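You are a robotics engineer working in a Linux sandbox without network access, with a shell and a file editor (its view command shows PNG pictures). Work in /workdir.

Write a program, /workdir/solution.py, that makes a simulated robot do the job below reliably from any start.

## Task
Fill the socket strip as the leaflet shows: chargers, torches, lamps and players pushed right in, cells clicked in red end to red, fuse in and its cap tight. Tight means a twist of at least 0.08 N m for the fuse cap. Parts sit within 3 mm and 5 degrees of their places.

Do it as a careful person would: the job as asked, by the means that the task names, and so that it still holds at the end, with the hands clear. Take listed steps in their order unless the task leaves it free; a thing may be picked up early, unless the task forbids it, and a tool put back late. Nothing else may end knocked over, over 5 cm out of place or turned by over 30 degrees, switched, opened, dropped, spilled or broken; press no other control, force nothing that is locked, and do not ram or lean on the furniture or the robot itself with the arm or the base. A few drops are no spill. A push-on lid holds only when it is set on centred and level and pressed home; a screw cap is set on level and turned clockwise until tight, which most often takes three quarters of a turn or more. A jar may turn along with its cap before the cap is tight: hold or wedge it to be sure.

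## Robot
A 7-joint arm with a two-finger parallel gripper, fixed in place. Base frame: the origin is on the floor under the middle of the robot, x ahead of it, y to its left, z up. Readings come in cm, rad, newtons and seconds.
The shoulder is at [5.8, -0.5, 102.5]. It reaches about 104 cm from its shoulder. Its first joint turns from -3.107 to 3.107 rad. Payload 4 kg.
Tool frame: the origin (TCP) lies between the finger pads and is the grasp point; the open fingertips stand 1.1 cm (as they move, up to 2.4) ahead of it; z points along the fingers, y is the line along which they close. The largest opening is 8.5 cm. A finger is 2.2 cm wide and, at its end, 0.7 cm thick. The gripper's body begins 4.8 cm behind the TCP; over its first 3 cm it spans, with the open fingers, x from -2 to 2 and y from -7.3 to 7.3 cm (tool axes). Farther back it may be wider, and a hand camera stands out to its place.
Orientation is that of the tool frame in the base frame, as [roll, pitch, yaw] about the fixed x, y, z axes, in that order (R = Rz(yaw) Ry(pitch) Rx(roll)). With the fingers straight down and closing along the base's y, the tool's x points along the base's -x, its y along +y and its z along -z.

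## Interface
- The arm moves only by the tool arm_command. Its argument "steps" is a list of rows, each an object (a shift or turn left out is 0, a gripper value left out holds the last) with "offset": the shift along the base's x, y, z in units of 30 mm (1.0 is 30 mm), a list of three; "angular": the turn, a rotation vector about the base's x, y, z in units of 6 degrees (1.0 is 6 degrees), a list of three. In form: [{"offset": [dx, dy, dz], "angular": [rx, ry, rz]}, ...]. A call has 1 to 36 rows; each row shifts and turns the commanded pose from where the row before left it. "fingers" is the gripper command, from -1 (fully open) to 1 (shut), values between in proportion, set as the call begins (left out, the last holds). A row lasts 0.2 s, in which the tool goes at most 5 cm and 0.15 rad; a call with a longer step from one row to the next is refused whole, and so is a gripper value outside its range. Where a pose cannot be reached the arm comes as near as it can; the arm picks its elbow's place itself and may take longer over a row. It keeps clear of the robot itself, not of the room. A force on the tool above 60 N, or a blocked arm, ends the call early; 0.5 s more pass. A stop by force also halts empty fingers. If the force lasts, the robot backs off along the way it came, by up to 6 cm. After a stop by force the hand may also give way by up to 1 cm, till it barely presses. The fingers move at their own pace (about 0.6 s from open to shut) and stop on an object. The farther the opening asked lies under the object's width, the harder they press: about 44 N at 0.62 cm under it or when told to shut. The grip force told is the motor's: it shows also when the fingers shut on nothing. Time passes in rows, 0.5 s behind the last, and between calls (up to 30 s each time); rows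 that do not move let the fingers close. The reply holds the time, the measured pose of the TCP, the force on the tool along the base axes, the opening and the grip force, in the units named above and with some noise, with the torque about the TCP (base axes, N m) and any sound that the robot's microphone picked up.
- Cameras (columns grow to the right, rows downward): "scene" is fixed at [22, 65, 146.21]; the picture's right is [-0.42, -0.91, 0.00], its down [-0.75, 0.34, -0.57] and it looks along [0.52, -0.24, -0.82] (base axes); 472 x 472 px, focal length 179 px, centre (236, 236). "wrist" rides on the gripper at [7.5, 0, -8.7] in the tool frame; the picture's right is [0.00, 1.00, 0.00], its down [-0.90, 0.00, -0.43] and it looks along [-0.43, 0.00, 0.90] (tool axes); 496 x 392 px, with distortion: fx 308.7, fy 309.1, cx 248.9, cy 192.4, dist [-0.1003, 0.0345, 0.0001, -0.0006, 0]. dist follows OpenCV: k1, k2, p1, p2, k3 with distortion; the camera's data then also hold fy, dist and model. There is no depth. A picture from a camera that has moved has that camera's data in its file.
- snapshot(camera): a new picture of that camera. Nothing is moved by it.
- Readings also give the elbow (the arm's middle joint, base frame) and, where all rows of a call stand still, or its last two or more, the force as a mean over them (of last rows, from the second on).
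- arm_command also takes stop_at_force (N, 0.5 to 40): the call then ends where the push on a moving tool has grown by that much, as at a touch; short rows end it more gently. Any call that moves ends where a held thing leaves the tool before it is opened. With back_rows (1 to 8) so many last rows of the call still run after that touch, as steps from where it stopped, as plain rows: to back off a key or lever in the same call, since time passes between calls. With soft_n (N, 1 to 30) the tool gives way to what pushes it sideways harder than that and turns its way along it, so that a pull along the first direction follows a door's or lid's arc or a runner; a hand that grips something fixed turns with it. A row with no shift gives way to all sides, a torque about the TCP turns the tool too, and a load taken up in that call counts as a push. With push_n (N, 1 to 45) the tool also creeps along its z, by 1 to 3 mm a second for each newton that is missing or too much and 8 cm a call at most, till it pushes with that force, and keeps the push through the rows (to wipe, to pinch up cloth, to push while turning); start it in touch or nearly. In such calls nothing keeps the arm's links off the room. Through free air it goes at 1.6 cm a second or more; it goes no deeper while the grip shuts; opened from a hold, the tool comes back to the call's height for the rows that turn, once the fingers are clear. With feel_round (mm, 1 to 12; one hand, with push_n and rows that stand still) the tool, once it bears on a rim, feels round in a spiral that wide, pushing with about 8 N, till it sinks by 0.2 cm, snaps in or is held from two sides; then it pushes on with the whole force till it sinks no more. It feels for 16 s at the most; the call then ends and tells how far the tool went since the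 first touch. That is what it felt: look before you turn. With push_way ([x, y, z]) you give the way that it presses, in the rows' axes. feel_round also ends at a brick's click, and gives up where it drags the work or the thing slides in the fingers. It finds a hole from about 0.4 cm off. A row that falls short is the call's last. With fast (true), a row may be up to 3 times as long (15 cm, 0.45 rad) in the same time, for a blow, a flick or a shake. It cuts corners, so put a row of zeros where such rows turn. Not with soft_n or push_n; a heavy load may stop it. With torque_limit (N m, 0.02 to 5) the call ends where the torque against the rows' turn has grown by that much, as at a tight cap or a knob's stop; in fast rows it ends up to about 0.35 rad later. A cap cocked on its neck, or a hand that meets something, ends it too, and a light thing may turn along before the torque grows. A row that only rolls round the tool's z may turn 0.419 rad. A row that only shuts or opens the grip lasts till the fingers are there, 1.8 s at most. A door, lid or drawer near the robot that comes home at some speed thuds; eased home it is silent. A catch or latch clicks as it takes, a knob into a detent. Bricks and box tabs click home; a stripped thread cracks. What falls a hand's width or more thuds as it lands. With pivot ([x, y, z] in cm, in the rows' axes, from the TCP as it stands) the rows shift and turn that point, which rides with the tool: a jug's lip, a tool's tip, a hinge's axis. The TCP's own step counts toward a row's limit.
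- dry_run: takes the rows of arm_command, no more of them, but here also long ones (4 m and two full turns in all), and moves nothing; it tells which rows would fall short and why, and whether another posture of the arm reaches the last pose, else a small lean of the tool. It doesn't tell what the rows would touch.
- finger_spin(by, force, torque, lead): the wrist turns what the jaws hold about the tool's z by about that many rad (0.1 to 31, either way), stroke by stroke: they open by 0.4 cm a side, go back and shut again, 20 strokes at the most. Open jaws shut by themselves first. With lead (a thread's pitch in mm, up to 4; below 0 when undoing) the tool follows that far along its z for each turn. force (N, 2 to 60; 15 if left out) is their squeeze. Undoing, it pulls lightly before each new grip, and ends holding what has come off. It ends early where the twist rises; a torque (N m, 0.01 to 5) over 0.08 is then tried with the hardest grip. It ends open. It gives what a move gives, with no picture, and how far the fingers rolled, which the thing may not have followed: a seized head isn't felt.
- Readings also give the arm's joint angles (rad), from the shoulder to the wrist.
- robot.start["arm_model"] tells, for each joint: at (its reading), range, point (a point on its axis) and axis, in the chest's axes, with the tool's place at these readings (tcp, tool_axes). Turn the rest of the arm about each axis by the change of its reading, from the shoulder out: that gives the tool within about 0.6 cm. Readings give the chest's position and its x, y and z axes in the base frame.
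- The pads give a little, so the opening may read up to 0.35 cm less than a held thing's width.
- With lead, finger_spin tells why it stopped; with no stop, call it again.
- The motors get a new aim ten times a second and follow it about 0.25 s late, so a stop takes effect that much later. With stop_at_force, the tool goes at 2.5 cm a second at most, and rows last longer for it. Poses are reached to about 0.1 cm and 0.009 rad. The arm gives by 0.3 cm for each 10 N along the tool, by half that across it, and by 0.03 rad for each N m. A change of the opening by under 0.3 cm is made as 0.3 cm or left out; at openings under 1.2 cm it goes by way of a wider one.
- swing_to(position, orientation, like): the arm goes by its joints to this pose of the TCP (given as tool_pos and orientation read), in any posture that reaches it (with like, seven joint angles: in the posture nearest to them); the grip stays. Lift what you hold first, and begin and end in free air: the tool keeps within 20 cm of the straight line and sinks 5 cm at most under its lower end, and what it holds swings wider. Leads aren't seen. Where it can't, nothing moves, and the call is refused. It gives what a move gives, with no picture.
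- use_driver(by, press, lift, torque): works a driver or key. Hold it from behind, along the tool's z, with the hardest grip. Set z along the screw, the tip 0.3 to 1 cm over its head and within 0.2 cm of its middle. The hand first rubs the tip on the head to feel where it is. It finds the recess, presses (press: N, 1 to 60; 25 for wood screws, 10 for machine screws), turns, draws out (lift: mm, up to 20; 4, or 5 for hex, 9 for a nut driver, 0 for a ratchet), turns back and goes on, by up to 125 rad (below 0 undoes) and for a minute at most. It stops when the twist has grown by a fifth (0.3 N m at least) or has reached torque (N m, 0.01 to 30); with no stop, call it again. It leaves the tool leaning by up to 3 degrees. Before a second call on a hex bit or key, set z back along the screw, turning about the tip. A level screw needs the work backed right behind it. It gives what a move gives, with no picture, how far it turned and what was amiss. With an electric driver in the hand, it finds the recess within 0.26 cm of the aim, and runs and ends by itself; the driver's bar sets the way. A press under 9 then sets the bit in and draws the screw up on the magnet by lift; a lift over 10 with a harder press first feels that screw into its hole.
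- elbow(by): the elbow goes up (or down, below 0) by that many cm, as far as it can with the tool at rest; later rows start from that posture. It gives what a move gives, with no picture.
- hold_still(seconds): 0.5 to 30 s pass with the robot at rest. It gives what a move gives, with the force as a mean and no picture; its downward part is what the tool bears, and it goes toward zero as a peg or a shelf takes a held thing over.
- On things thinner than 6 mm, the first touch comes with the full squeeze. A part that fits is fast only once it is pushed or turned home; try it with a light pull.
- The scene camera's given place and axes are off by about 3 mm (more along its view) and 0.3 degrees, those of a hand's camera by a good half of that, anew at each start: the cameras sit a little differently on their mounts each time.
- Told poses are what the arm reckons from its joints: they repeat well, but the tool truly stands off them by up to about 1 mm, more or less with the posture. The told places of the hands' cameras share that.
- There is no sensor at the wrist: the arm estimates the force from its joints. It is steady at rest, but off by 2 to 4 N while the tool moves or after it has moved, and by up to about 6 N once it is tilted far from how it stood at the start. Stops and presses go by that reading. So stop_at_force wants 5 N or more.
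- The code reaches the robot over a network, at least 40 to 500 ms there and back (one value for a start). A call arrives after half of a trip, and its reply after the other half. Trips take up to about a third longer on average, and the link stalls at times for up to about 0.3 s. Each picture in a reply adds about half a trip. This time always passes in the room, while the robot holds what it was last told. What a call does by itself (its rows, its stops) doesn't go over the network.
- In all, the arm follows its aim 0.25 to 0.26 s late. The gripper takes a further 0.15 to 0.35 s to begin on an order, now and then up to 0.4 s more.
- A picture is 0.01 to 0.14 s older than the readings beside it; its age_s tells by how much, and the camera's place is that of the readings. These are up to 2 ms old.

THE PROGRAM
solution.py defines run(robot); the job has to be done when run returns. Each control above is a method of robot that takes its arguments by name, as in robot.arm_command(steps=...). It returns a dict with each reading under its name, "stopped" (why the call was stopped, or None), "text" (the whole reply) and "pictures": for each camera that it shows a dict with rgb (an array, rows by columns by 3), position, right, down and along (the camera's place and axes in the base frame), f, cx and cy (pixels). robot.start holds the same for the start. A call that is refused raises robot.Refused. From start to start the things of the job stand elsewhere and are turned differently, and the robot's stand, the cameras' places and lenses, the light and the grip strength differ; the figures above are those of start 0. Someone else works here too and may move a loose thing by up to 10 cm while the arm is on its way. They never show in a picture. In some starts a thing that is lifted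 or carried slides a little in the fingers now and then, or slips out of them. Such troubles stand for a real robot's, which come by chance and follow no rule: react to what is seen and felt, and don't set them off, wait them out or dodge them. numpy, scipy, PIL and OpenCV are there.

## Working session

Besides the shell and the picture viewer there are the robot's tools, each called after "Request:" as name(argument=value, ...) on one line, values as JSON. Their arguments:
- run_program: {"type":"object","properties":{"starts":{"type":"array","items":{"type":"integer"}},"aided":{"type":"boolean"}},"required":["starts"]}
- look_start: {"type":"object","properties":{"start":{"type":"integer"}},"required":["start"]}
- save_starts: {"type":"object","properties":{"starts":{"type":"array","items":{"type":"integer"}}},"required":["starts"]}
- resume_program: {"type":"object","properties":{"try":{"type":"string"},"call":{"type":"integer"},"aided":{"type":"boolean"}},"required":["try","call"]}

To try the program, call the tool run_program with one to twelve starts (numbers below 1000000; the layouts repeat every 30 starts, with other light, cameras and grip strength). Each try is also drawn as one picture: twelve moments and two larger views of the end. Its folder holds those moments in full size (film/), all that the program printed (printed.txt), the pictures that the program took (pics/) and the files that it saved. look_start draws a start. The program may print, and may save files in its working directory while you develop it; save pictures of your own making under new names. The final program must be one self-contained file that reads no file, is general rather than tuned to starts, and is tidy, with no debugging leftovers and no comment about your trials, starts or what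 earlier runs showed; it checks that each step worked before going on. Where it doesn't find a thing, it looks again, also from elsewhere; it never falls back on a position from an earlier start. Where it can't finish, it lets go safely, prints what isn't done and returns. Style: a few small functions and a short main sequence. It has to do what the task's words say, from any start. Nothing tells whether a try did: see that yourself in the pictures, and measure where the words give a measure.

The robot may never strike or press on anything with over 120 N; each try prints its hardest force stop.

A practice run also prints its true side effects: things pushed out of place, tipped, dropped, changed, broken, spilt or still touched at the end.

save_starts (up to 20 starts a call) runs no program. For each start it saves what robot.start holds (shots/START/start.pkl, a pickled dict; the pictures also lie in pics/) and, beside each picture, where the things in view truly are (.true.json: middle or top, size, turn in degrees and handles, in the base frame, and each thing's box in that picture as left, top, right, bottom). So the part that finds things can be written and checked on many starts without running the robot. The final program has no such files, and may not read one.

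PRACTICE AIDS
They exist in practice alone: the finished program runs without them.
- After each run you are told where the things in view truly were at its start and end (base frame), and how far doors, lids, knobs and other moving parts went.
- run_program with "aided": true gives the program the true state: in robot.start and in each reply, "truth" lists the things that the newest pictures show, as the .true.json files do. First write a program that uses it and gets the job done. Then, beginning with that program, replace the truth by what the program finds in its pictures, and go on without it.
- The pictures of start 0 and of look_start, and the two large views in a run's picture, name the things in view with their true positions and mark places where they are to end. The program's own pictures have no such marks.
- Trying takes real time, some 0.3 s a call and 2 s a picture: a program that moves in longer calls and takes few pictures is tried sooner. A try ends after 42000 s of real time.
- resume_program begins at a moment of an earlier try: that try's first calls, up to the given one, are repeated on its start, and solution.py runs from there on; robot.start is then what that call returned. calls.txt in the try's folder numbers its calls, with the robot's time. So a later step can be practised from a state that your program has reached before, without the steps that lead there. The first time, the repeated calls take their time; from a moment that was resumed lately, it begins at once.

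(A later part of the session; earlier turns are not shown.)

```bash
cd /workdir && cat src/bb_kinds.py src/c_vision.py
```

```text
SAME, FLIPPED, ROUND = spun(Z, [0]), spun(Z, [0, 180]), spun(Z, np.arange(0, 360, 15))
UPRIGHT, OVERTURNED, ON_X, ON_Y = np.eye(4), spun(X, 180), spun(Y, 90), spun(X, 90)
ACROSS_X, ACROSS_Y, LENGTHWISE = spun(Z, 90), np.eye(4), spun(X, 90)


class Kind:
    """A sort of part.

    twins: the turns that leave it alike. rests: the ways that it may be found. lying: the ways that it may be put
    on the table. seats: where the stands hold it. pinches: (closing direction, height on the part, how far the
    fingertips reach past that, how far the pads may be off to the side, cost). lean: how far the hand may lean
    when it puts the part in. push: the force that clicks it in, if any. entry: within this height of its goal it
    is surely in its hole.
    """

    def __init__(self, shape, colour, twins, rests, lying, seats, pinches, lean, push=0, entry=0.45):
        self.shape, self.colour, self.twins, self.pinches = shape, colour, twins, pinches
        self.lean, self.push, self.entry = lean, push, entry
        self.rests, self.lying = (np.array([raised(p, -apply(p, shape.corners)[:, 2].min()) for p in ways])
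                                  for ways in (rests, lying))
        self.seats = np.reshape(seats, (-1, 4, 4))
        body = next(points for own, points in shape.solids if own == colour)
        self.anchor, self.size = (body.min(0) + body.max(0)) / 2, np.median(np.ptp(body, axis=0))

    @cached_property
    def grasps(self):
        """The tool's poses in the part's frame, the part's width between the pads, and the costs."""
        points, rows = self.shape.surface(0.3), []
        turns = (spun(Y, np.arange(0, 360, 10))[:, None] @ FLIPPED).reshape(-1, 4, 4)
        for (closing, height, bite, slide, cost), deep, aside in product(self.pinches, (1, 0.55, 0.2), (0, -1, 1)):
            for tips in raised(closing, height) @ turns @ pose([aside * slide, 0, deep * bite]):
                x, y, z = apply(inverse(tips), points).T
                firm, width = (round(2 * abs(y[(abs(x) < 1.1 + rim) & (z < rim)]).max(initial=0), 1) for rim in (-0.15, 0.15))
                if width < min(firm + 0.12, 7.7) and z[abs(x) < 2.6].min() > -4.2 - finger_reach(width):
                    rows.append((tips @ pose(-Z * finger_reach(width)), width, cost + 3 * (1 - deep) + 0.7 * abs(aside)))
        return [np.array(column) for column in zip(*rows)]

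    def is_seat(self, place):
        return any(np.allclose(place, seat) for seat in self.seats)

    def levelled(self, at):
        """The same pose; a round part is turned about its axis so that its y lies level."""
        if self.twins is not ROUND:
            return at
        axis = at[:3, 2]
        side = unit(np.cross(Z if abs(axis[2]) < 0.98 else -X, axis))
        return pose(at[:3, 3], np.column_stack([np.cross(side, axis), side, axis]))


def charger_kind(colour):
    sides, middle = [ON_X, ON_Y, inverse(ON_X), inverse(ON_Y)], 1.8 if colour in PORTS else 1.5
    rails = [pose([x, 0, RAIL_TOP]) @ spun(Z, yaw) @ pose([-0.17, 0, 0])
             for x in np.arange(-20, 21, 5) for yaw in (0, 90, 180, 270)]
    pinches = [(ACROSS_Y, middle, 1.0, 1.0, 0), (ACROSS_X, middle, 1.0, 1.0, 0.5)]
    return Kind(SHAPES[colour], colour, SAME, [UPRIGHT] * 3 + [OVERTURNED] + sides, sides, rails, pinches, 25, 48, 1.6)


def gadget_kind(colour):
    shape = SHAPES[colour]
    top, slots = shape.corners[:, 2].max(), [pose([x, SHELF_Y, RACK_TOP]) for x in SLOT_X]
    pinches = [(ACROSS_Y, 3.3, 1.0, 0.65, 0), (ACROSS_Y, top - 1.0, 1.0, 0.65, 1.5), (ACROSS_X, 3.3, 1.0, 0.65, 1.5),
               (ACROSS_X, top - 0.8, 1.0, 0.65, 3), (LENGTHWISE, (top - PLUG) / 2, 0.8, 0.4, 4)]
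    return Kind(shape, colour, FLIPPED, [UPRIGHT, ON_X, ON_X, ON_Y], [ON_X], slots, pinches, 52, 42)


KINDS = {colour: charger_kind(colour) for colour in CHARGER_ORDER}
KINDS |= {colour: gadget_kind(colour) for pair in PORTS.values() for colour in pair}
KINDS["cell"] = Kind(CELL, "red", ROUND, [ON_X], [ON_X],
                     [pose([x, y, 1.87]) @ way for x, y in CRADLES for way in (ON_X, inverse(ON_X))],
                     [(ACROSS_Y, 0, 0.36, 0.3, 0), (LENGTHWISE, 0, 0.5, 0.3, 6)], 25, 35, 0.9)
KINDS["cap"] = Kind(CAP, "black", ROUND, [UPRIGHT, OVERTURNED, ON_X, ON_X], [UPRIGHT, ON_X], [], [(ACROSS_Y, 1.3, 0.7, 0.5, 0)], 25)
KINDS["fuse"] = Kind(FUSE, "brown", ROUND, [UPRIGHT, ON_X], [ON_X], [pose([CUP_X, SHELF_Y, 0.8])],
                     [(ACROSS_Y, 2.0, 0.45, 0.75, 0)], 52)


# ---------------------------------------------------------------- the height map

MAP_CORNER, MAP_SIZE, MAP_STEP = np.array([-50.0, -22.0]), (1050, 540), 0.1
MAP_X, MAP_Y = np.float32(np.indices(MAP_SIZE) * MAP_STEP + MAP_CORNER[:, None, None])


def map_cells(points):
    cells = ((points[..., :2] - np.float32(MAP_CORNER)) / MAP_STEP + 0.5).astype(np.int32)
    return np.clip(cells[..., 0], 0, MAP_SIZE[0] - 1), np.clip(cells[..., 1], 0, MAP_SIZE[1] - 1)


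def pile(heights, shape, at, tones=None):
    """Raises the height map to the top of the shape; notes in 'tones' how bright it is from above."""
    for (colour, corners), planes in zip(shape.solids, np.split(shape.planes @ inverse(at), shape.first[1:])):
        i, j = map_cells(apply(at, corners))
        patch = np.s_[i.min():i.max() + 1, j.min():j.max() + 1]
        x, y = (np.float32(np.mgrid[patch]).T * MAP_STEP + MAP_CORNER).T
        top, bottom = np.full(x.shape, np.inf), np.full(x.shape, -np.inf)
        for a, b, c, d in planes:
            level = -(a * x + b * y + d) / np.copysign(max(abs(c), 1e-4), c)
            np.minimum(top, level, out=top) if not np.signbit(c) else np.maximum(bottom, level, out=bottom)
        higher = (top > bottom) & (top > heights[patch])
        heights[patch][higher] = top[higher]
        if tones is not None:
            tones[patch][higher] = COLOURS[colour][1][0]
    return heights


def padded(heights, margin):
    size = 2 * int(round(margin / MAP_STEP)) + 1
    return cv2.dilate(heights, cv2.getStructuringElement(cv2.MORPH_ELLIPSE, (size, size))) + margin


def in_sight(points, eye, heights):
    """Whether the line from each point to the eye stays over the height map."""
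    line = points[..., None, :] + unit(eye - points)[..., None, :] * np.geomspace(0.3, 12, 20)[:, None]
    return (line[..., 2] + 0.1 > heights[map_cells(line)]).all(-1)


# ---------------------------------------------------------------- seeing

# A colour has a spread, and runs from its lit to its shaded tint. A tint is (brightness, red over green,
# green over blue), in logarithms and relative to the white of the strip. Steel also mirrors any other tint.
COLOURS = {
    "white": (0.05, (0.15, -0.02, -0.04), (-0.6, 0.06, 0.15)),
    "grey": (0.05, (-0.3, -0.04, -0.08), (-1.15, 0.08, 0.22)),
    "black": (0.06, (-1.0, -0.04, -0.08), (-2.1, 0.15, 0.3)),
    "hole": (0.1, (-1.15, 0.0, 0.0), (-2.2, 0.16, 0.3)),
    "void": (0.15, (-2.4, 0.1, 0.2), (-2.8, 0.05, 0.1)),
    "steel": (0.09, (0.1, -0.06, -0.12), (-0.85, 0.15, 0.25)),
    "brass": (0.16, (-0.45, 0.2, 0.85), (-1.4, 0.3, 1.0)),
    "brown": (0.06, (-0.45, 0.2, 0.22), (-1.4, 0.3, 0.5)),
    "teal": (0.14, (-0.5, -0.6, -0.09), (-1.1, -0.65, 0.05), (-1.9, -0.8, 0.15)),
    "purple": (0.11, (-0.5, 0.18, -0.5), (-1.2, 0.3, -0.48), (-1.9, 0.48, -0.7)),
    "red": (0.12, (-0.4, 0.65, -0.08), (-0.85, 1.02, 0.1), (-1.6, 0.78, 0.3)),
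    "green": (0.12, (-0.4, -0.45, 0.25), (-0.85, -0.68, 0.5), (-1.6, -0.3, 0.62)),
    "blue": (0.1, (-0.55, -0.35, -0.68), (-1.4, -0.1, -0.15)),
    "pink": (0.09, (-0.1, 0.48, -0.32), (-1.05, 0.57, 0.06)),
    "orange": (0.11, (-0.4, 0.57, 0.68), (-1.3, 0.66, 0.8)),
    "yellow": (0.12, (-0.2, 0.13, 0.7), (-0.8, 0.21, 1.55), (-1.5, 0.28, 1.05)),
    "wood": (0.06, (-0.2, 0.08, 0.15), (-1.6, 0.16, 0.35)),
    "table": (0.05, (-0.4, 0.1, 0.08), (-1.8, 0.16, 0.2)),
    "shadow": (0.08, (-1.3, 0.2, 0.5), (-1.9, 0.32, 1.0)),
    "wall": (0.07, (-0.35, 0.2, 0.7), (-1.0, 0.25, 0.85))}
TINT_CORNER, TINT_STEP, TINT_SIZE = np.array([-2.8, -1.3, -1.1]), np.array([0.1, 0.03, 0.05]), (36, 92, 64)
DIRECTIONS = sphere(260)
SKIN_POINTS, EDGE_POINTS, BORDER = 64, 72, 24
TRUST_RESTING, TRUST_LIKELY, TRUST_ASTRAY = 1.2, 1.3, 0.85


def colour_table():
    """For each colour and each tint: how sure it is that the tint is this colour and not the background."""
    tints, likeness = np.indices(TINT_SIZE).reshape(3, -1).T * TINT_STEP + TINT_CORNER, {}
    for name, (scatter, *course) in COLOURS.items():
        scale = np.array([0.25, scatter, 1.7 * scatter])
        course = np.linspace(course[:-1], course[1:], 30).reshape(-1, 3)
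        likeness[name] = (1 + KDTree(course / scale).query(tints / scale)[0] ** 2 / 8) ** -5
    background = 0.03 + 0.7 * likeness["table"] + 0.4 * likeness["wood"] + 0.5 * (likeness["wall"] + likeness["shadow"])
    return np.float32([np.maximum(own / (own + background), 0.5 * (name == "steel")) for name, own in likeness.items()])


COLOUR_TABLE = colour_table()


def colour_numbers(shape):
    return np.array([list(COLOURS).index(colour) for colour, _ in shape.solids])


class View:
    """A picture without its lens distortion. Its camera's 'pose' is in the bench frame."""

    def __init__(self, picture):
        rows, columns = picture["rgb"].shape[:2]
        lens = np.array([[picture["f"], 0, picture["cx"]], [0, picture.get("fy", picture["f"]), picture["cy"]], [0, 0, 1]])
        self.lens = lens + np.outer([BORDER, BORDER, 0], Z)
        x, y = cv2.initUndistortRectifyMap(lens, np.array(picture.get("dist", [0] * 5), float), None, self.lens,
                                           (columns + 2 * BORDER, rows + 2 * BORDER), cv2.CV_32FC1)
        self.rgb = cv2.remap(np.float32(picture["rgb"]), x, y, cv2.INTER_CUBIC, borderMode=cv2.BORDER_REPLICATE).clip(0)
        self.free = np.uint8((x > 2) & (y > 2) & (x < columns - 3) & (y < rows - 3))
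        self.free[[0, -1]] = self.free[:, [0, -1]] = 0
        axes = np.column_stack([picture["right"], picture["down"], picture["along"]])
        self.pose = self.told = pose(picture["position"], Rotation.from_matrix(axes).as_matrix())

    def balance(self, white):
        logs = np.log(cv2.GaussianBlur(self.rgb, (0, 0), 0.6) / np.float32(white) + 0.04)
        tints = logs @ np.float32([[1 / 3, 1, 0], [1 / 3, -1, 1], [1 / 3, 0, -1]])
        cells = np.round((tints - TINT_CORNER) / TINT_STEP).astype(int)
        self.codes = np.ravel_multi_index(np.moveaxis(cells, -1, 0), TINT_SIZE, mode="clip").astype(np.int32)
        self.tints = tints * np.float32([1, 1, 0.7])
        self.roots = np.sqrt(self.rgb / np.float32(white))

    def cover(self, shape, at, margin):
        """Marks what the shape hides, and a margin of pixels round it, as not free."""
        for solid in (apply(inverse(self.pose) @ at, points) for _, points in shape.solids):
            rays = (solid / np.maximum(solid[:, 2:], 0.5)) @ self.lens.T
            rim = cv2.convexHull(np.int32(rays[:, :2].round()))
            cv2.fillConvexPoly(self.free, rim, 0)
            cv2.polylines(self.free, [rim], True, 0, 2 * margin)

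    def project(self, points):
        rays = apply(np.float32(self.lens @ inverse(self.pose)[:3]), points)
        return rays[..., :2] / np.maximum(rays[..., 2:], 1e-3)

    def pixels(self, spots):
        """Indices into the flattened picture; spots outside it fall on its rim, which is never free."""
        rows, columns = self.free.shape
        return (np.clip(spots[..., 1] + 0.5, 0, rows - 1).astype(np.int32) * columns
                + np.clip(spots[..., 0] + 0.5, 0, columns - 1).astype(np.int32))

    def shows(self, points):
        return self.free.take(self.pixels(self.project(points))) > 0


@lru_cache(maxsize=None)
def template(shape, direction):
    """What the shape shows from one of the DIRECTIONS: skin and edge points, the edges' sides, the colours, and
    which edges are on its outline."""
    eye = shape.middle + DIRECTIONS[direction] * 25
    skin, facing, skin_solid = shape.faces(eye)
    edge, _, side, edge_solid = shape.outline(eye)
    i, j = spread(facing, SKIN_POINTS)[0], spread(np.ones(len(edge)), EDGE_POINTS)[0]
    sides = np.vstack([0 * skin[i], -side[j], side[j]])
    colours = colour_numbers(shape)[np.concatenate([skin_solid[i], edge_solid[j]])]
    outermost = ~shape.hides(2 * (edge[j] + 0.1 * side[j]) - eye, eye)
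    return np.float32(np.vstack([skin[i], edge[j], edge[j]])), np.float32(sides), colours, outermost


def agreement(shape, poses, views, step=0.13, heights=None):
    """From 0 to 1 for each pose: the shape's colours are where they should be, and change across its edges."""
    sums, counts, edges = np.zeros((2, len(poses))), np.zeros((2, len(poses))), np.s_[:, SKIN_POINTS:]
    for view in views:
        eyes = np.einsum("nji,nj->ni", poses[:, :3, :3], view.pose[:3, 3] - poses[:, :3, 3]) - shape.middle
        used, which = np.unique((np.float32(eyes) @ np.float32(DIRECTIONS.T)).argmax(1), return_inverse=True)
        points, sides, colours, outermost = (np.array(column) for column in zip(*(template(shape, d) for d in used)))
        points = apply(np.float32(poses), (points + step * sides)[which])
        pixels = view.pixels(view.project(points))
        inner, outer = pixels[:, :-EDGE_POINTS], pixels[:, -EDGE_POINTS:]
        match = COLOUR_TABLE[colours[which], view.codes.take(inner)]
        tints = view.tints.reshape(-1, 3)
        contrast = tints.take(inner[edges], 0) - tints.take(outer, 0)
        contrast = np.einsum("nmk,nmk->nm", contrast, contrast)
        beyond = COLOUR_TABLE[colours[which][edges], view.codes.take(outer)] * outermost[which]
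        match[edges] = (0.25 + 0.75 * match[edges]) * (1 - 0.6 * beyond ** 2) * contrast / (contrast + 0.04)
        weight = view.free.take(inner) * (20 / np.linalg.norm(eyes, axis=1, keepdims=True))
        if heights is not None:
            weight *= in_sight(points[:, :-EDGE_POINTS], view.pose[:3, 3], heights)
        sums += np.add.reduceat(match * weight, [0, SKIN_POINTS], axis=1).T
        counts += np.add.reduceat(weight, [0, SKIN_POINTS], axis=1).T
    return np.sqrt(((sums + 2) / (counts + 10)).prod(0))


def edge_misses(shape, at, view, reach, heights):
    """The shape's edges against the nearest edges in the picture: for each point its place, the pixels
    that it should move, and the pixels that it moves by for each cm along the bench's axes."""
    eye = view.pose[:3, 3]
    points, along, side, solid = shape.outline(apply(inverse(at), eye))
    points, along, side = apply(at, points), along @ at[:3, :3].T, side @ at[:3, :3].T
    spots = view.project(points)
    across = unit(view.project(points + 0.01 * along) - spots)[:, ::-1] * [1, -1]
    gain = np.stack([((view.project(points + 0.01 * axis) - spots) * across).sum(1) * 100 for axis in (X, Y, Z)], 1)
    outward = np.sign((gain * side).sum(1, keepdims=True))
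    steps = np.arange(-reach - 2, reach + 2.01, 0.25)
    lines = np.float32(spots[:, None] + (across * outward)[:, None] * steps[:, None])
    pixels = view.pixels(lines)
    keep = view.free.take(pixels).all(1) & (True if heights is None else in_sight(points, eye, heights))
    if not keep.any():
        return np.zeros((0, 3)), np.zeros(0), np.zeros((0, 3))
    profile = cv2.remap(view.roots, lines[keep], None, cv2.INTER_CUBIC)
    slope = np.linalg.norm(profile[:, 4:] - profile[:, :-4], axis=2)
    before, here, after = slope[:, 5:-7], slope[:, 6:-6], slope[:, 7:-5]
    own = COLOUR_TABLE[colour_numbers(shape)[solid[keep], None], view.codes.take(pixels[keep])]
    polarity = 0.3 + own[:, :-16] * (1 - 0.5 * own[:, 16:])
    merit = ((here >= before) & (here >= after) & (here > 0.025)) * np.minimum(here, 0.15) * polarity
    best = np.arange(len(merit)), (merit * np.exp(-0.5 * (steps[8:-8] / reach) ** 2)).argmax(1)
    bend = np.maximum(2 * here[best] - before[best] - after[best], 1e-6)
    misses = steps[8:-8][best[1]] + 0.125 * (after[best] - before[best]) / bend
    found = merit[best] > 0
    return points[keep][found], misses[found], (gain * outward)[keep][found]


def twist_rows(points, gain, centre):
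    return np.hstack([gain, np.cross(points - centre, gain)])


def robust_solve(rows, misses, scale, stiffness, drift):
    """The change that fits most of the misses, held back by a prior from which we have already drifted."""
    change = np.zeros(rows.shape[1])
    for width in (3 * scale, 2 * scale, scale, scale, scale):
        weighted = rows.T / (1 + ((misses - rows @ change) / width) ** 2) ** 2 / (1 + scale ** 2)
        change = np.linalg.solve(weighted @ rows + stiffness, weighted @ misses - stiffness @ drift)
    return change


def leeway(shift, degrees, axes=np.eye(3)):
    """The stiffness of a prior that leaves so much play along and about the axes."""
    both = np.kron(np.eye(2), axes)
    return both @ np.diag(np.concatenate([np.ones(3) * shift, np.ones(3) * degrees * DEG]) ** -2.0) @ both.T


def refine(shape, at, views, stiffness, heights=None, reaches=(4, 3, 2, 1.5)):
    """The pose nearby at which the shape's edges lie on those in the pictures."""
    drift = np.zeros(6)
    for reach in reaches:
        points, misses, gain = map(np.concatenate, zip(*(edge_misses(shape, at, v, reach, heights) for v in views)))
        change = robust_solve(twist_rows(points, gain, apply(at, shape.middle)), misses, 0.4 * reach, stiffness, drift)
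        at, drift = nudged(at, shape.middle, change), drift + change
    return at


def distinct(shape, poses, scores, count, apart):
    """The best of the poses, no two of them with all corners nearer to each other than 'apart'."""
    probes, chosen, scores = apply(poses, shape.middle + np.diag(np.ptp(shape.corners, axis=0) / 2)), [], scores.copy()
    while len(chosen) < count and scores.max() > 0:
        chosen.append(scores.argmax())
        scores[np.linalg.norm(probes - probes[chosen[-1]], axis=2).max(1) < apart] = 0
    return poses[chosen]


def climb(shape, poses, views, play, rng, axes=np.eye(3)):
    """Moves each pose by shrinking random steps to where it agrees best with the pictures."""
    blur = min(0.35, 0.3 * np.ptp(shape.corners, axis=0).min())
    for share in np.geomspace(1, 0.2, 8):
        changes = rng.normal(size=(len(poses), 40, 6)) * play * share @ np.kron(np.eye(2), axes.T)
        changes[:, 0] = 0
        tries = nudged(poses[:, None], shape.middle, changes).reshape(-1, 4, 4)
        scores = agreement(shape, tries, views, max(0.13, blur * share ** 0.6)).reshape(len(poses), -1)
        weights = np.exp((scores - scores.max(1, keepdims=True)) / (0.3 * scores.std(1, keepdims=True) + 1e-6))
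        poses = nudged(poses, shape.middle, np.einsum("nm,nmk->nk", weights / weights.sum(1, keepdims=True), changes))
    return poses


def coloured_spots(colour, size, views, heights, count):
    """Places over the height map round which all views show the colour."""
    step = min(0.7, size / 2)
    grid = np.float32(np.moveaxis(np.mgrid[WALL_X:50:step, TABLE_FRONT:19:step, step + 0.1:12:1.7 * step], 0, -1))
    total, seen = np.zeros(grid.shape[:3]), np.full(grid.shape[:3], 0.3)
    for view in views:
        match = COLOUR_TABLE[list(COLOURS).index(colour)].take(view.codes)
        blur = 0.3 * size * view.lens[0, 0] / view.pose[2, 3]
        match = cv2.GaussianBlur(match, (0, 0), blur) - 0.6 * cv2.GaussianBlur(match, (0, 0), 2.5 * blur)
        pixels = view.pixels(view.project(grid))
        total += match.take(pixels) * view.free.take(pixels)
        seen += view.free.take(pixels)
    over = grid[..., 2] - padded(heights, 0.4 * step)[map_cells(grid)]
    scores, spots = total / seen * ((over > 0) & (over < 10 * step)), []
    while len(spots) < count and scores.max() > 0.06:
        spots.append(grid[np.unravel_index(scores.argmax(), scores.shape)])
        scores[np.linalg.norm(grid[..., :2] - spots[-1][:2], axis=-1) < 1 + 0.7 * size] = 0
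    return spots


def at_rest(shape, poses, heights, ground):
    """From 0 to 1 for each pose: the shape neither floats over the ground nor is sunk in the heights."""
    points = apply(np.float32(poses), np.float32(shape.surface(shape.radius / 3)))
    cells = map_cells(points)
    floating = (points[..., 2] - ground[cells]).min(1).clip(0)
    return np.exp(-floating / 3) * (points[..., 2] > heights[cells] - 0.3).mean(1)


def settled(shape, at, heights):
    """The pose into which the shape sinks and tips under its weight."""
    ground = cv2.erode(heights, np.ones((5, 5))) - 5 * (MAP_Y < TABLE_FRONT)
    for _ in range(3):
        points = apply(at, shape.surface(shape.radius / 10))
        rises = twist_rows(points, np.tile(Z, (len(points), 1)), apply(at, shape.middle))[:, 2:5]
        gaps = points[:, 2] - ground[map_cells(points)]
        near = (gaps > -0.7) & (gaps < 2)
        change = linprog([1, 0, 0], -rises[near], gaps[near], bounds=[(-1, 2), (-0.15, 0.15), (-0.15, 0.15)]).x
        at = nudged(at, shape.middle, np.array([0, 0, *change, 0]))
    return at


def laid(shape, at, views, heights):
    """The pose nearby at which the shape both rests and has its edges on those in the pictures."""
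    for reaches in ((4, 3), (2, 1.5)):
        at = refine(shape, settled(shape, at, heights), views, leeway(np.array([0.3, 0.3, 0.01]), np.array([0.2, 0.2, 8])), heights, reaches)
    return at


def nearest_views(views, point):
    return sorted((v for v in views if v.shows(point)), key=lambda v: np.linalg.norm(v.pose[:3, 3] - point))[:3]


def search(kind, spots, views, heights, rng):
    """Resting poses near the spots that agree with the pictures, each behind its agreement."""
    shape, seeds, ground, results = kind.shape, [], padded(heights, 0.5), []
    for spot in spots:
        near = nearest_views(views, spot)
        poses = spun(Z, rng.uniform(0, 360, 1500)) @ kind.rests[rng.integers(len(kind.rests), size=1500)]
        poses[:, :2, 3] += spot[:2] - apply(poses, kind.anchor)[:, :2] + rng.normal(size=(1500, 2)) * (0.2 + 0.15 * kind.size)
        poses[:, 2, 3] += rng.uniform(0, 1.2, 1500) + rng.choice([0, 0, max(ground[map_cells(spot)] - 1.2, 0)], 1500)
        scores = agreement(shape, poses, near, 0.35) * at_rest(shape, poses, heights, ground)
        seeds.append((scores.max(), distinct(shape, poses, scores, 10, 0.5 * shape.radius), near))
    for first, poses, near in sorted(seeds, key=lambda seed: -seed[0])[:3]:
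        if len(poses) and all(first > 0.6 * score for score, _ in results):
            poses = climb(shape, poses, near, np.array([0.4, 0.4, 0.4, 0.16, 0.16, 0.2]), rng)
            poses = distinct(shape, poses, agreement(shape, poses, near, heights=heights), 4, 0.5)
            poses = np.array([refine(shape, at, near, leeway(0.3, 8), heights) for at in poses])
            for trust, poses in ((1, poses), (TRUST_RESTING, np.array([laid(shape, at, near, heights) for at in poses[:2]]))):
                results += zip(trust * agreement(shape, poses, near, heights=heights) * at_rest(shape, poses, heights, ground), poses)
    return results


def locate(kind, likely, false_leads, views, heights, rng):
    """The part's agreement with the pictures and its pose, away from the false leads. Of the likely poses less is
    asked, and more of those among the neighbour's things."""
    def fresh(point):
        return all(np.linalg.norm((point - lead)[:2]) > 2 for lead in false_leads)

    shape, spots = kind.shape, coloured_spots(kind.colour, kind.size, views, heights, 6 + len(false_leads))
    results = [(score * TRUST_ASTRAY ** (at[0, 3] > NEIGHBOURS_X), at)
               for score, at in search(kind, filter(fresh, spots), views, heights, rng)]
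    for at in likely:
        near = nearest_views(views, apply(at, shape.middle))
        if near and agreement(shape, at[None], near, 0.3, heights)[0] > 0.3:
            at = refine(shape, at, near, leeway(0.06, 1), heights)
            results.append((TRUST_LIKELY * agreement(shape, at[None], near, heights=heights)[0], at))
    results = [(score, at) for score, at in results if fresh(apply(at, shape.middle))]
    return max(results, key=lambda result: result[0], default=(0, None))
```

```bash
cd /workdir && cat src/cb_bench.py src/d_arm.py src/e_plan.py
```

```text
# ---------------------------------------------------------------- finding the bench

@lru_cache(maxsize=None)
def bench_pattern(spacing):
    """Points on and round the strip and the stands, and how bright they are."""
    heights, tones = np.zeros(MAP_SIZE, np.float32), np.full(MAP_SIZE, -1.0, np.float32)
    for shape in (STANDS, STRIP):
        pile(heights, shape, np.eye(4), tones)
    points = np.moveaxis(np.mgrid[-33:35:spacing, -14.6:17:spacing, 0:1], 0, -1).reshape(-1, 3)
    points = points[abs(points[:, 1]) > 2.5]
    points[:, 2] = padded(heights, 0.2)[map_cells(points)] - 0.2
    return np.float32(points), cv2.GaussianBlur(tones, (0, 0), 0.4 * spacing / MAP_STEP)[map_cells(points)]


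def bench_likeness(benches, view, spacing):
    """How well the brightness in the picture follows the bench's pattern, for each pose of the bench."""
    points, tones = bench_pattern(spacing)
    blur = 0.4 * spacing * view.lens[0, 0] / (view.pose[2, 3] - TABLE_HEIGHT)
    light, scores = cv2.GaussianBlur(np.sqrt(view.rgb[..., 2]), (0, 0), blur), []
    light -= 0.8 * cv2.GaussianBlur(light, (0, 0), blur * 12 / spacing)
    for chunk in np.array_split(np.float32(benches), len(benches) // 1000 + 1):
        pixels = view.pixels(view.project(apply(chunk, points)))
        free = np.float32(view.free.take(pixels))
        seen, wanted = ((values - (values * free).sum(1, keepdims=True) / (free.sum(1, keepdims=True) + 1e-6)) * free
                        for values in (light.take(pixels), tones))
        scores.append((seen * wanted).mean(1) / np.sqrt((seen ** 2).mean(1) + 0.1) / tones.std())
    return np.concatenate(scores)


def likely_bench(view, rng):
    """Where the view, posed in the base frame, looks most like a bench that faces the robot, and how much."""
    around, away, askew = np.mgrid[-180:180:2.5, 35:85:2.0, -48:49:6.0].reshape(3, -1)
    benches = spun(Z, around) @ pose(np.outer(away, Y) + TABLE_HEIGHT * Z) @ spun(Z, askew)
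    scores = bench_likeness(benches, view, 2.0)
    for play, spacing in ((1.3, 1.5), (1.0, 1.0), (0.5, 1.0), (0.2, 0.5), (0.08, 0.5)):
        changes = nudged(np.eye(4), np.zeros(3), rng.normal(size=(20, 40, 6)) * play * [3, 0.8, 0, 0, 0, 0.025])
        benches = (benches[np.argsort(-scores)[:20], None] @ changes).reshape(-1, 4, 4)
        scores = bench_likeness(benches, view, spacing)
    return benches[scores.argmax()], scores.max()


def strip_white(view):
    points = np.moveaxis(np.mgrid[-18:22:0.5, STRIP_Y - 1.5:STRIP_Y + 2.5:0.5, STRIP_TOP:5], 0, -1).reshape(-1, 3)
    return np.median(view.rgb.reshape(-1, 3)[view.pixels(view.project(points[view.shows(points)]))], axis=0)


def calibrated(views, bench, mount):
    """The bench's pose and the camera's true seat on its mount that bring the strip's edges onto those in the
    views, and the share of the edges that then fit."""
    stiffness, drift = np.zeros((12, 12)), np.zeros(12)
    stiffness[:6, :6], stiffness[6:, 6:] = leeway(np.array([1, 1, 0.002]), np.array([0.02, 0.02, 2])), leeway(0.2, 0.3)
    for reach in (8, 6, 4, 3, 2, 1.5, 1.5):
        rows, misses = [], []
        for view in views:
            view.pose = inverse(bench) @ view.told @ mount
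            points, miss, gain = edge_misses(STRIP if reach > 3 else STRIP_MARKS, np.eye(4), view, reach, None)
            own = twist_rows(points, gain, view.pose[:3, 3]) @ np.kron(np.eye(2), view.pose[:3, :3])
            rows.append(np.hstack([twist_rows(points, gain, np.zeros(3)), -own]))
            misses.append(miss)
        change = robust_solve(np.vstack(rows), np.concatenate(misses), 0.4 * reach, stiffness, drift)
        bench, mount = (p @ nudged(np.eye(4), np.zeros(3), c) for p, c in ((bench, change[:6]), (mount, change[6:])))
        drift += change
    for view in views:
        view.pose = inverse(bench) @ view.told @ mount
    return bench, mount, (abs(np.concatenate(misses)) < 0.6).mean()


# ---------------------------------------------------------------- the arm

DOWN, OPEN, TOUCH, DEEPER = spun(X, 180), 8.5, 6, 0.06
TAPS = np.array([(0.25, 0), (-0.25, 0), (0, 0)] + sorted(
    [(0.125 * i, 0.2 * j) for i, j in product(range(-6, 7), range(-2, 3)) if (i + j) % 2 == 0 and (j or abs(i) > 2)],
    key=lambda offset: np.hypot(offset[0], 1.7 * offset[1]))[:26])


def heading(tools):
    """The yaw in degrees of a tool that points more or less down."""
    return np.degrees(np.arctan2(tools[..., 1, 0] + tools[..., 0, 1], tools[..., 0, 0] - tools[..., 1, 1]))


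class Linkage:
    """The arm's joints, in the base frame."""

    def __init__(self, start):
        model = start["arm_model"]
        chest = pose(start["chest position"], np.array(start["chest axes"]).T)
        points, self.range = apply(chest, [*model["point"], model["tcp"]]), np.array(model["range"])
        self.shoulder = np.append(points[0, :2], points[1, 2])
        chain = [self.shoulder, points[3], points[5], points[7]]
        self.upper, self.lower, self.hand = np.linalg.norm(np.diff(chain, axis=0), axis=1)

    def to_wrist(self, tools):
        """From the shoulder to the wrist's centre."""
        return tools[..., :3, 3] - self.hand * tools[..., :3, 2] - self.shoulder

    def within_reach(self, tools):
        """The poses, drawn level toward the shoulder as far as they are out of reach."""
        wrist, longest = self.to_wrist(tools), abs(self.upper + self.lower * np.exp(0.22j))
        excess = np.linalg.norm(wrist[..., :2], axis=-1, keepdims=True) - np.sqrt(longest ** 2 - wrist[..., 2:] ** 2)
        return pose(-unit(wrist * [1, 1, 0]) * excess.clip(0)) @ tools

    def roll(self, tools):
        """In degrees: the arm's direction, and how far the hand is turned from it."""
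        x, y, _ = np.moveaxis(self.to_wrist(tools), -1, 0)
        direction = np.degrees(np.arctan2(y, x))
        return direction, (heading(tools) - direction + 180) % 360 - 180

    def postures(self, tools):
        """The elbow-up joint angles for tool poses, and how many rad they keep from their limits."""
        x, y, z = np.moveaxis(self.to_wrist(tools), -1, 0)
        span = np.sqrt(x * x + y * y + z * z)
        elbow = np.arccos(np.clip((span ** 2 - self.upper ** 2 - self.lower ** 2) / (2 * self.upper * self.lower), -1, 1))
        lift = np.arctan2(np.hypot(x, y), z) - np.arctan2(self.lower * np.sin(elbow), self.upper + self.lower * np.cos(elbow))
        swing = np.arctan2(y, x)
        wrist = (spun(Y, -(lift + elbow) / DEG) @ spun(Z, -swing / DEG) @ tools @ spun(Z, 180))[..., :3, :3]
        joints = np.stack([swing, lift, 0 * lift, elbow, -np.arctan2(wrist[..., 1, 2], wrist[..., 0, 2]),
                           np.arccos(np.clip(wrist[..., 2, 2], -1, 1)), -np.arctan2(wrist[..., 2, 1], -wrist[..., 2, 0])], axis=-1)
        slack = np.minimum(joints - self.range[:, 0], self.range[:, 1] - joints)
        slack[..., 3] = np.minimum(slack[..., 3], elbow - 0.25)
        return joints, slack.min(-1)


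def between(start, goal, step):
    """Evenly spaced poses that lead from one pose to another, the first left out."""
    shift, twist = goal[:3, 3] - start[:3, 3], turn_vector(goal[:3, :3] @ start[:3, :3].T)
    count = int(np.ceil(max(np.linalg.norm(shift) / step, np.linalg.norm(twist) / 0.12, 1)))
    shares = np.arange(1, count + 1)[:, None] / count
    return pose(start[:3, 3] + shares * shift, turn(shares * twist) @ start[:3, :3])


class Setback(Exception):
    """A step did not go as planned."""


class Arm:
    """Moves the tool. Its poses are in the bench frame."""

    def __init__(self, robot):
        self.robot, self.reply, self.link = robot, robot.start, Linkage(robot.start)
        self.bench, self.commanded, self.heard = np.eye(4), self.told(), ""

    def told(self):
        return pose(self.reply["tool_pos"], Rotation.from_euler("xyz", self.reply["orientation"]).as_matrix())

    @property
    def tool(self):
        return inverse(self.bench) @ self.told()

    @property
    def aim(self):
        return inverse(self.bench) @ self.commanded

    @property
    def width(self):
        return self.reply["width"]

    @property
    def out_of_reach(self):
        return any("reach" in key for key in self.reply) or "reach" in str(self.reply["stopped"])

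    def within_reach(self, tools):
        return inverse(self.bench) @ self.link.within_reach(self.bench @ tools)

    def call(self, control, goal, **arguments):
        """Runs one of the robot's controls; tells whether the tool got to the goal, a pose in the base frame."""
        try:
            self.reply = control(**arguments)
        except self.robot.Refused as refusal:
            raise Setback(f"the robot refused a move ({refusal})") from None
        self.heard += str(self.reply.get("heard", ""))
        there = goal is not None and not self.reply["stopped"] and not self.out_of_reach
        self.commanded = goal if there else self.told()
        return there

    def follow(self, poses, **options):
        """Leads the tool through the poses; tells whether it got to the last."""
        for part in np.array_split(self.link.within_reach(self.bench @ poses), (len(poses) + 35) // 36):
            path = np.concatenate([self.commanded[None], part])
            twists = turn_vector(path[1:, :3, :3] @ np.swapaxes(path[:-1, :3, :3], 1, 2))
            rows = [{"offset": (shift / 3).tolist(), "angular": (twist / DEG / 6).tolist()}
                    for shift, twist in zip(np.diff(path[:, :3, 3], axis=0), twists)]
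            if not self.call(self.robot.arm_command, part[-1], steps=rows, **options):
                return False
        return True

    def move(self, goal, step=2.5, **options):
        return self.follow(between(self.aim, goal, step), **options)

    def travel(self, poses):
        """Like follow, through free air; on the way the elbow is raised whenever it has drifted down."""
        for part in np.array_split(poses, (len(poses) + 19) // 20):
            if not self.follow(part):
                return False
            if abs(self.reply["joint angles"][2]) > 0.75:
                self.call(self.robot.elbow, None, by=30)
                self.move(part[-1])
        return True

    def swing(self, goal):
        goal = self.link.within_reach(self.bench @ goal)
        return self.call(self.robot.swing_to, goal, position=goal[:3, 3].tolist(), like=self.link.postures(goal)[0].tolist(),
                         orientation=Rotation.from_matrix(goal[:3, :3]).as_euler("xyz").tolist())

    def grip(self, width):
        self.follow(self.aim[None], fingers=float(np.clip(1 - 2 * width / OPEN, -1, 1)))

    def lower(self, goal, gently):
        """Goes straight to the goal and stops at a touch. Before the slow last stretch it corrects its aim."""
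        back = (self.aim - goal)[:3, 3]
        near = pose(unit(back) * np.clip(np.linalg.norm(back) - 0.7, 0, gently)) @ goal
        if not self.follow(np.concatenate([between(self.aim, near, 0.5), [near]]), stop_at_force=TOUCH):
            return False
        self.commanded = self.told()
        return self.follow(np.concatenate([between(self.aim, near, 0.5), between(near, goal, 0.17)]), stop_at_force=TOUCH)

    def tap(self, touch):
        """Lifts, goes over the pose and presses lightly past it; gives the height at which the tool is held up."""
        over = raised(touch, 0.6)
        self.follow(np.array([raised(self.aim, over[2, 3] - self.aim[2, 3])] * 2 + [over] * 2))
        self.move(raised(touch, -0.5), 0.3)
        return self.tool[2, 3]

    def seek(self, goal):
        """From a touch over the goal, taps round about till one spot lets the held part in deeper, and stays there."""
        across = unit(np.cross(goal[:3, 1], Z))
        touches = pose(TAPS @ [across, np.cross(Z, across)]) @ raised(goal, self.tool[2, 3] - goal[2, 3])
        heights = []
        for touch in touches:
            heights.append(self.tap(touch))
            if len(heights) > 2 and min(heights) < np.sort(heights)[-2:].mean() - DEEPER:
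                break
        if heights[-1] > min(heights) + DEEPER / 2:
            self.tap(touches[np.argmin(heights)])

    def feel_round(self):
        """Lets the robot feel, with a light push, for the rim that the held part fits over."""
        self.call(self.robot.arm_command, None, steps=[{}] * 3, push_n=8, feel_round=4, push_way=[0, 0, -1])

    def press(self, force):
        """Pushes straight down, ever harder up to the force or a click, and eases off again."""
        for _ in range(16):
            push = self.reply["ft_force"][2]
            if "snap" in self.heard or push > force or not self.move(raised(self.aim, -0.5 if push < force - 15 else -0.25), 0.17):
                break
        self.move(raised(self.aim, self.tool[2, 3] - self.aim[2, 3]), 0.5)


# ---------------------------------------------------------------- planning

GAP, ASKEW, EXTRA_MOVE, STROKE = 0.35, 8, 7, 6
FURNITURE = pile(pile(np.zeros(MAP_SIZE, np.float32), STANDS, np.eye(4)), STRIP, np.eye(4))
KEEP_OUT = np.float32(np.maximum(2 * (MAP_Y - LEAFLET_Y), 1.9 * (MAP_X > NEIGHBOURS_X)))
HAND = np.float32(np.vstack([WRIST.surface(2.0)] + [fingers(width).surface(1.3) for width in (0.6, 4.5, OPEN)]))
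HAND_HULL = HAND[ConvexHull(HAND).vertices]
VIEW_TURNS = np.array([spun(Z, yaw) @ spun(X, roll) @ spun(Y, pitch) @ DOWN for yaw, roll, pitch
                       in product(range(0, 360, 15), range(-40, 41, 10), range(-40, 41, 10))])


@lru_cache(maxsize=None)
def hand_points(width):
    """Points on the fingers as they close on a part of this width, and on the rest of the hand."""
    shut, apart = fingers(width), fingers(width + 2 * GAP)
    ends, base = np.vstack([shut.surface(0.6), apart.surface(0.45)]), finger_reach(width) - 3.6
    rest = apart.surface(1.0)
    return np.float32(ends[ends[:, 2] > base]), np.float32(np.vstack([rest[rest[:, 2] < base], WRIST.surface(1.6)]))


def room(tools, points, *maps):
    """For each height map and each pose of the tool: how far the points that it carries stay over the map."""
    rows = [np.zeros((len(maps), 0))]
    for first in range(0, len(tools), 200):
        carried = apply(np.float32(tools[first:first + 200]), points)
        cells = np.ravel_multi_index(map_cells(carried), MAP_SIZE)
        rows.append([(carried[..., 2] - heights.take(cells)).min(1) for heights in maps])
    return np.hstack(rows)


def way_out(tool):
    """The direction nearest to straight up in which the fingers can leave a part."""
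    return unit(Z - tool[:3, 1] * tool[2, 1])


def hover(tool, way, points, heights):
    """The first pose from the tool's along the way at which the points are well clear."""
    poses = pose(np.outer(np.arange(2, 22, 0.5), way)) @ tool
    return poses[np.argmax(room(poses, points, padded(heights, 1.3))[0] > 0)]


def wall_room(tools):
    return tools[:, 0, 3] + (tools[:, 0, :3] @ HAND_HULL.T).min(1) - WALL_X


def posture_costs(arm, tools):
    """Infinite out of reach, at the wall, or where the wrist would flip; rising near those limits."""
    (joints, slack), (_, roll) = arm.link.postures(arm.bench @ tools), arm.link.roll(arm.bench @ tools)
    sideways, bend, spin = joints[:, 4:].T
    costs = 8 * (0.25 - slack).clip(0) + (spin / 1.8) ** 2 + 0.5 * sideways ** 2 + 10 * (0.45 - bend).clip(0)
    wrist_free = (abs(sideways) < 2) & (bend > 0.22) & (abs(spin) < 2.8) & (abs(spin - roll * DEG) < 3)
    return np.where((slack > 0.02) & wrist_free & (wall_room(tools) > 0), costs, np.inf)


class Cramped(Setback):
    """The hand has no room to take a part."""


class Planner:
    """Weighs the ways of taking a part and putting it down among the obstacles."""

    def __init__(self, arm, kind, heights, holding=False):
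        self.arm, self.kind, self.heights, self.leniency = arm, kind, heights, 7 * holding
        self.maps = [padded(heights, margin) for margin in ((0, 0.2, 0.3, 1.3) if holding else (0.08, 0.25, 0.5, 1.3))]

    def costs(self, tools, widths, lean):
        """The cost of each pose of the hand round a part; infinite where it leans too far, is out of reach or collides."""
        leans, slants = np.degrees(np.arccos(-tools[:, 2, 2].clip(-1, 1))), np.degrees(np.arcsin(abs(tools[:, 2, 1]).clip(0, 1)))
        costs = np.where((leans < lean + self.leniency) & (slants < 33 + self.leniency), 5 * (leans / lean) ** 2 + (slants / 15) ** 2, np.inf)
        i = np.flatnonzero(costs < np.inf)
        costs[i] += np.maximum(posture_costs(self.arm, tools[i]), posture_costs(self.arm, raised(tools[i], 7)))
        for width in np.unique(widths):
            for points, maps, penalties in zip(hand_points(width), (self.maps[:3], self.maps[2:]), ((np.inf, 3, 1), (np.inf, 1.5))):
                i = np.flatnonzero((costs < np.inf) & (widths == width))
                costs[i] += np.where(room(tools[i], points, *maps).T < 0, penalties, 0).sum(1)
        return costs

    def holds(self, at, grasps, widths, final):
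        """The tool's poses and their costs, by twin and by grasp, for the part at a pose."""
        tools = at @ self.kind.twins[:, None] @ grasps
        costs = self.costs(tools.reshape(-1, 4, 4), np.tile(widths, len(tools)), self.kind.lean if final else 63)
        costs = costs.reshape(tools.shape[:2])
        if final and self.kind is KINDS["cap"]:
            costs = np.max([np.roll(costs, step, 0) for step in range(STROKE + 1)], 0)
        return tools, costs

    def free_seats(self):
        loose = padded(np.float32(self.heights > FURNITURE), 0.6) - 0.6
        points = np.float32(self.kind.shape.surface(0.7))
        return [seat for seat in self.kind.seats if not loose[map_cells(apply(seat, points))].any()]

    def table_places(self, rests):
        """Poses on the bare table, at the spots that are farthest from everything else."""
        bare = (self.heights == 0) & (MAP_Y > TABLE_FRONT + 0.5) & (MAP_X > WALL_X + 2)
        space = cv2.distanceTransform(np.uint8(bare), cv2.DIST_L2, 5) * MAP_STEP
        left, places, shape = space * (MAP_Y < 10), [], self.kind.shape
        for _ in range(10):
            x, y = MAP_X.flat[left.argmax()], MAP_Y.flat[left.argmax()]
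            left[np.hypot(MAP_X - x, MAP_Y - y) < 5] = 0
            for yaw, rest in product(range(0, 360, 45), rests):
                at = pose([x, y, 0]) @ spun(Z, yaw) @ pose(-apply(rest, shape.middle) * [1, 1, 0]) @ rest
                if space[map_cells(apply(at, shape.surface(0.7)))].min() > 1.0:
                    places.append(at)
        return places

    def way_station(self, at, in_hand, width):
        """Where to put a held part down for a new grasp: in a seat, on the table, or at last just as it is held."""
        as_held = raised(at, -apply(at, self.kind.shape.corners)[:, 2].min())
        for places in (self.free_seats(), self.table_places(self.kind.lying), self.table_places([as_held])):
            costs = [self.holds(place, inverse(in_hand)[None], [width], False)[1].min() for place in places]
            if min(costs, default=np.inf) < np.inf:
                return places[np.argmin(costs)]
        raise Setback("there is no room to put it down")

    def takings(self, at):
        """For each grasp: the tool's pose, the part's pose in the hand, and the cost. In a cramped place the hand may
        come a little askew; the fingers then straighten the part as they close."""
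        grasps, widths, _ = self.kind.grasps
        stances = nudged(at, self.kind.shape.middle, np.outer([0, -ASKEW, ASKEW], [0, 0, 0, 0, 0, DEG]))
        tools, costs = map(np.concatenate, zip(*(self.holds(stance, grasps, widths, False) for stance in stances)))
        costs[len(self.kind.twins):] += 5
        best, each = costs.argmin(0), np.arange(len(grasps))
        return tools[best, each], inverse(tools[best, each]) @ stances[best // len(self.kind.twins)], costs[best, each]

    def first_move(self, at, goal, whim):
        """The grasp (the tool's pose, the part's pose in the hand, its width) and where to put the part: at its goal or,
        if no one grasp serves for that, at a place on the way. 'whim' draws extra costs, so that a retry may differ."""
        (grasps, widths, own), (tools, in_hands, taking) = self.kind.grasps, self.takings(at)
        own = own + whim(len(own))
        onward, places = self.holds(goal, grasps, widths, True)[1].min(0), np.tile(goal, (len(own), 1, 1))
        taking = taking + own
        for layer, stages in enumerate((self.free_seats, lambda: self.table_places(self.kind.lying))):
            if (taking + onward).min() < taking.min() + EXTRA_MOVE * (layer + 1.5) or taking.min() == np.inf:
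                break
            stages = [(stage, self.holds(stage, grasps, widths, False)[1].min(0)) for stage in stages()]
            for _ in range(layer + 1):
                for stage, costs, rest in [(stage, costs, (costs + own + onward).min()) for stage, costs in stages]:
                    total = costs + rest + EXTRA_MOVE + whim(1)
                    places[total < onward], onward = stage, np.minimum(total, onward)
        best = (taking + onward).argmin()
        if taking[best] + onward[best] == np.inf:
            raise Cramped("there is no way to take it")
        return (tools[best], in_hands[best], widths[best]), places[best]


def vantage(arm, points, distance, wanted, heights, screens, other):
    """The tool's pose from which the camera sees the points best: about as far off and as turned as wanted, and not
    along the same line as the other view."""
    target, shares = points.mean(0), np.array([1, 1.2, 1.45])
    tools = pose(target) @ VIEW_TURNS @ pose(-apply(CAMERA, np.outer(shares * distance, Z)))[:, None]
    costs = ((swing_angle(tools, wanted) / 25) ** 2 + 6 * (shares[:, None] - 1)).ravel()
    tools = tools.reshape(-1, 4, 4)
    eyes = (tools @ CAMERA)[:, :3, 3]
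    costs += posture_costs(arm, tools)
    if other is not None:
        costs += ((35 - angle(eyes - target, other.pose[:3, 3] - target)).clip(0) / 8) ** 2
    i = np.argsort(costs)[:500]
    hidden = 1 - in_sight(points, eyes[i, None], screens).mean(1)
    costs = np.where(room(tools[i], HAND, padded(heights, 1.8))[0] > 0, costs[i] + 12 * hidden, np.inf)
    if costs.min() == np.inf:
        raise Setback("there is no place to look from")
    return tools[i[costs.argmin()]]


def glide(arm, goal):
    """Poses from the tool's to the goal, both included. The hand turns the way that its wrist allows, and it leans
    less on the way if the wrist would else come straight."""
    ends = np.array([arm.aim, goal])
    yaws = heading(ends)
    leans = turn_vector((ends @ inverse(spun(Z, yaws) @ DOWN))[:, :3, :3])
    yaws[1] = yaws[0] + np.diff(arm.link.roll(arm.bench @ ends)).sum()
    twist = np.ptp(yaws) * DEG + np.linalg.norm(leans[1] - leans[0])
    count = int(max(np.linalg.norm((goal - arm.aim)[:3, 3]) / 2, twist / 0.11)) + 2
    for righting in (0, 0.5, 1):
        tilts = np.linspace(*leans, count) * (1 - righting * np.sin(np.linspace(0, np.pi, count)))[:, None]
        path = pose(np.linspace(*ends[:, :3, 3], count), turn(tilts)) @ spun(Z, np.linspace(*yaws, count)) @ DOWN
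        sideways, bend = arm.link.postures(arm.bench @ path)[0][:, 4:6].T
        if abs(sideways).max() < 2.2 and bend.min() > min(0.4, *bend[[0, -1]] - 0.05):
            break
    return path


def ridge(needs):
    """The lowest profile over the needs and their neighbours that rises once and falls once."""
    needs = maximum_filter1d(needs.clip(0), 3)
    return np.minimum(np.maximum.accumulate(needs), np.maximum.accumulate(needs[::-1])[::-1])


def route(arm, goal, points, heights):
    """Poses that lead the tool to the goal: off the wall, within reach, and no higher than clears everything."""
    path, clear = glide(arm, goal), padded(heights, 1.25)
    for _ in range(3):
        path[:, 0, 3] += ridge(-wall_room(path))
        path = arm.within_reach(path)
        path[:, 2, 3] += ridge(-room(path, points, clear)[0])
    return np.concatenate([between(a, b, 2.6) for a, b in zip([arm.aim, *path], [*path, goal]) if not np.allclose(a, b)] + [[goal]])
```

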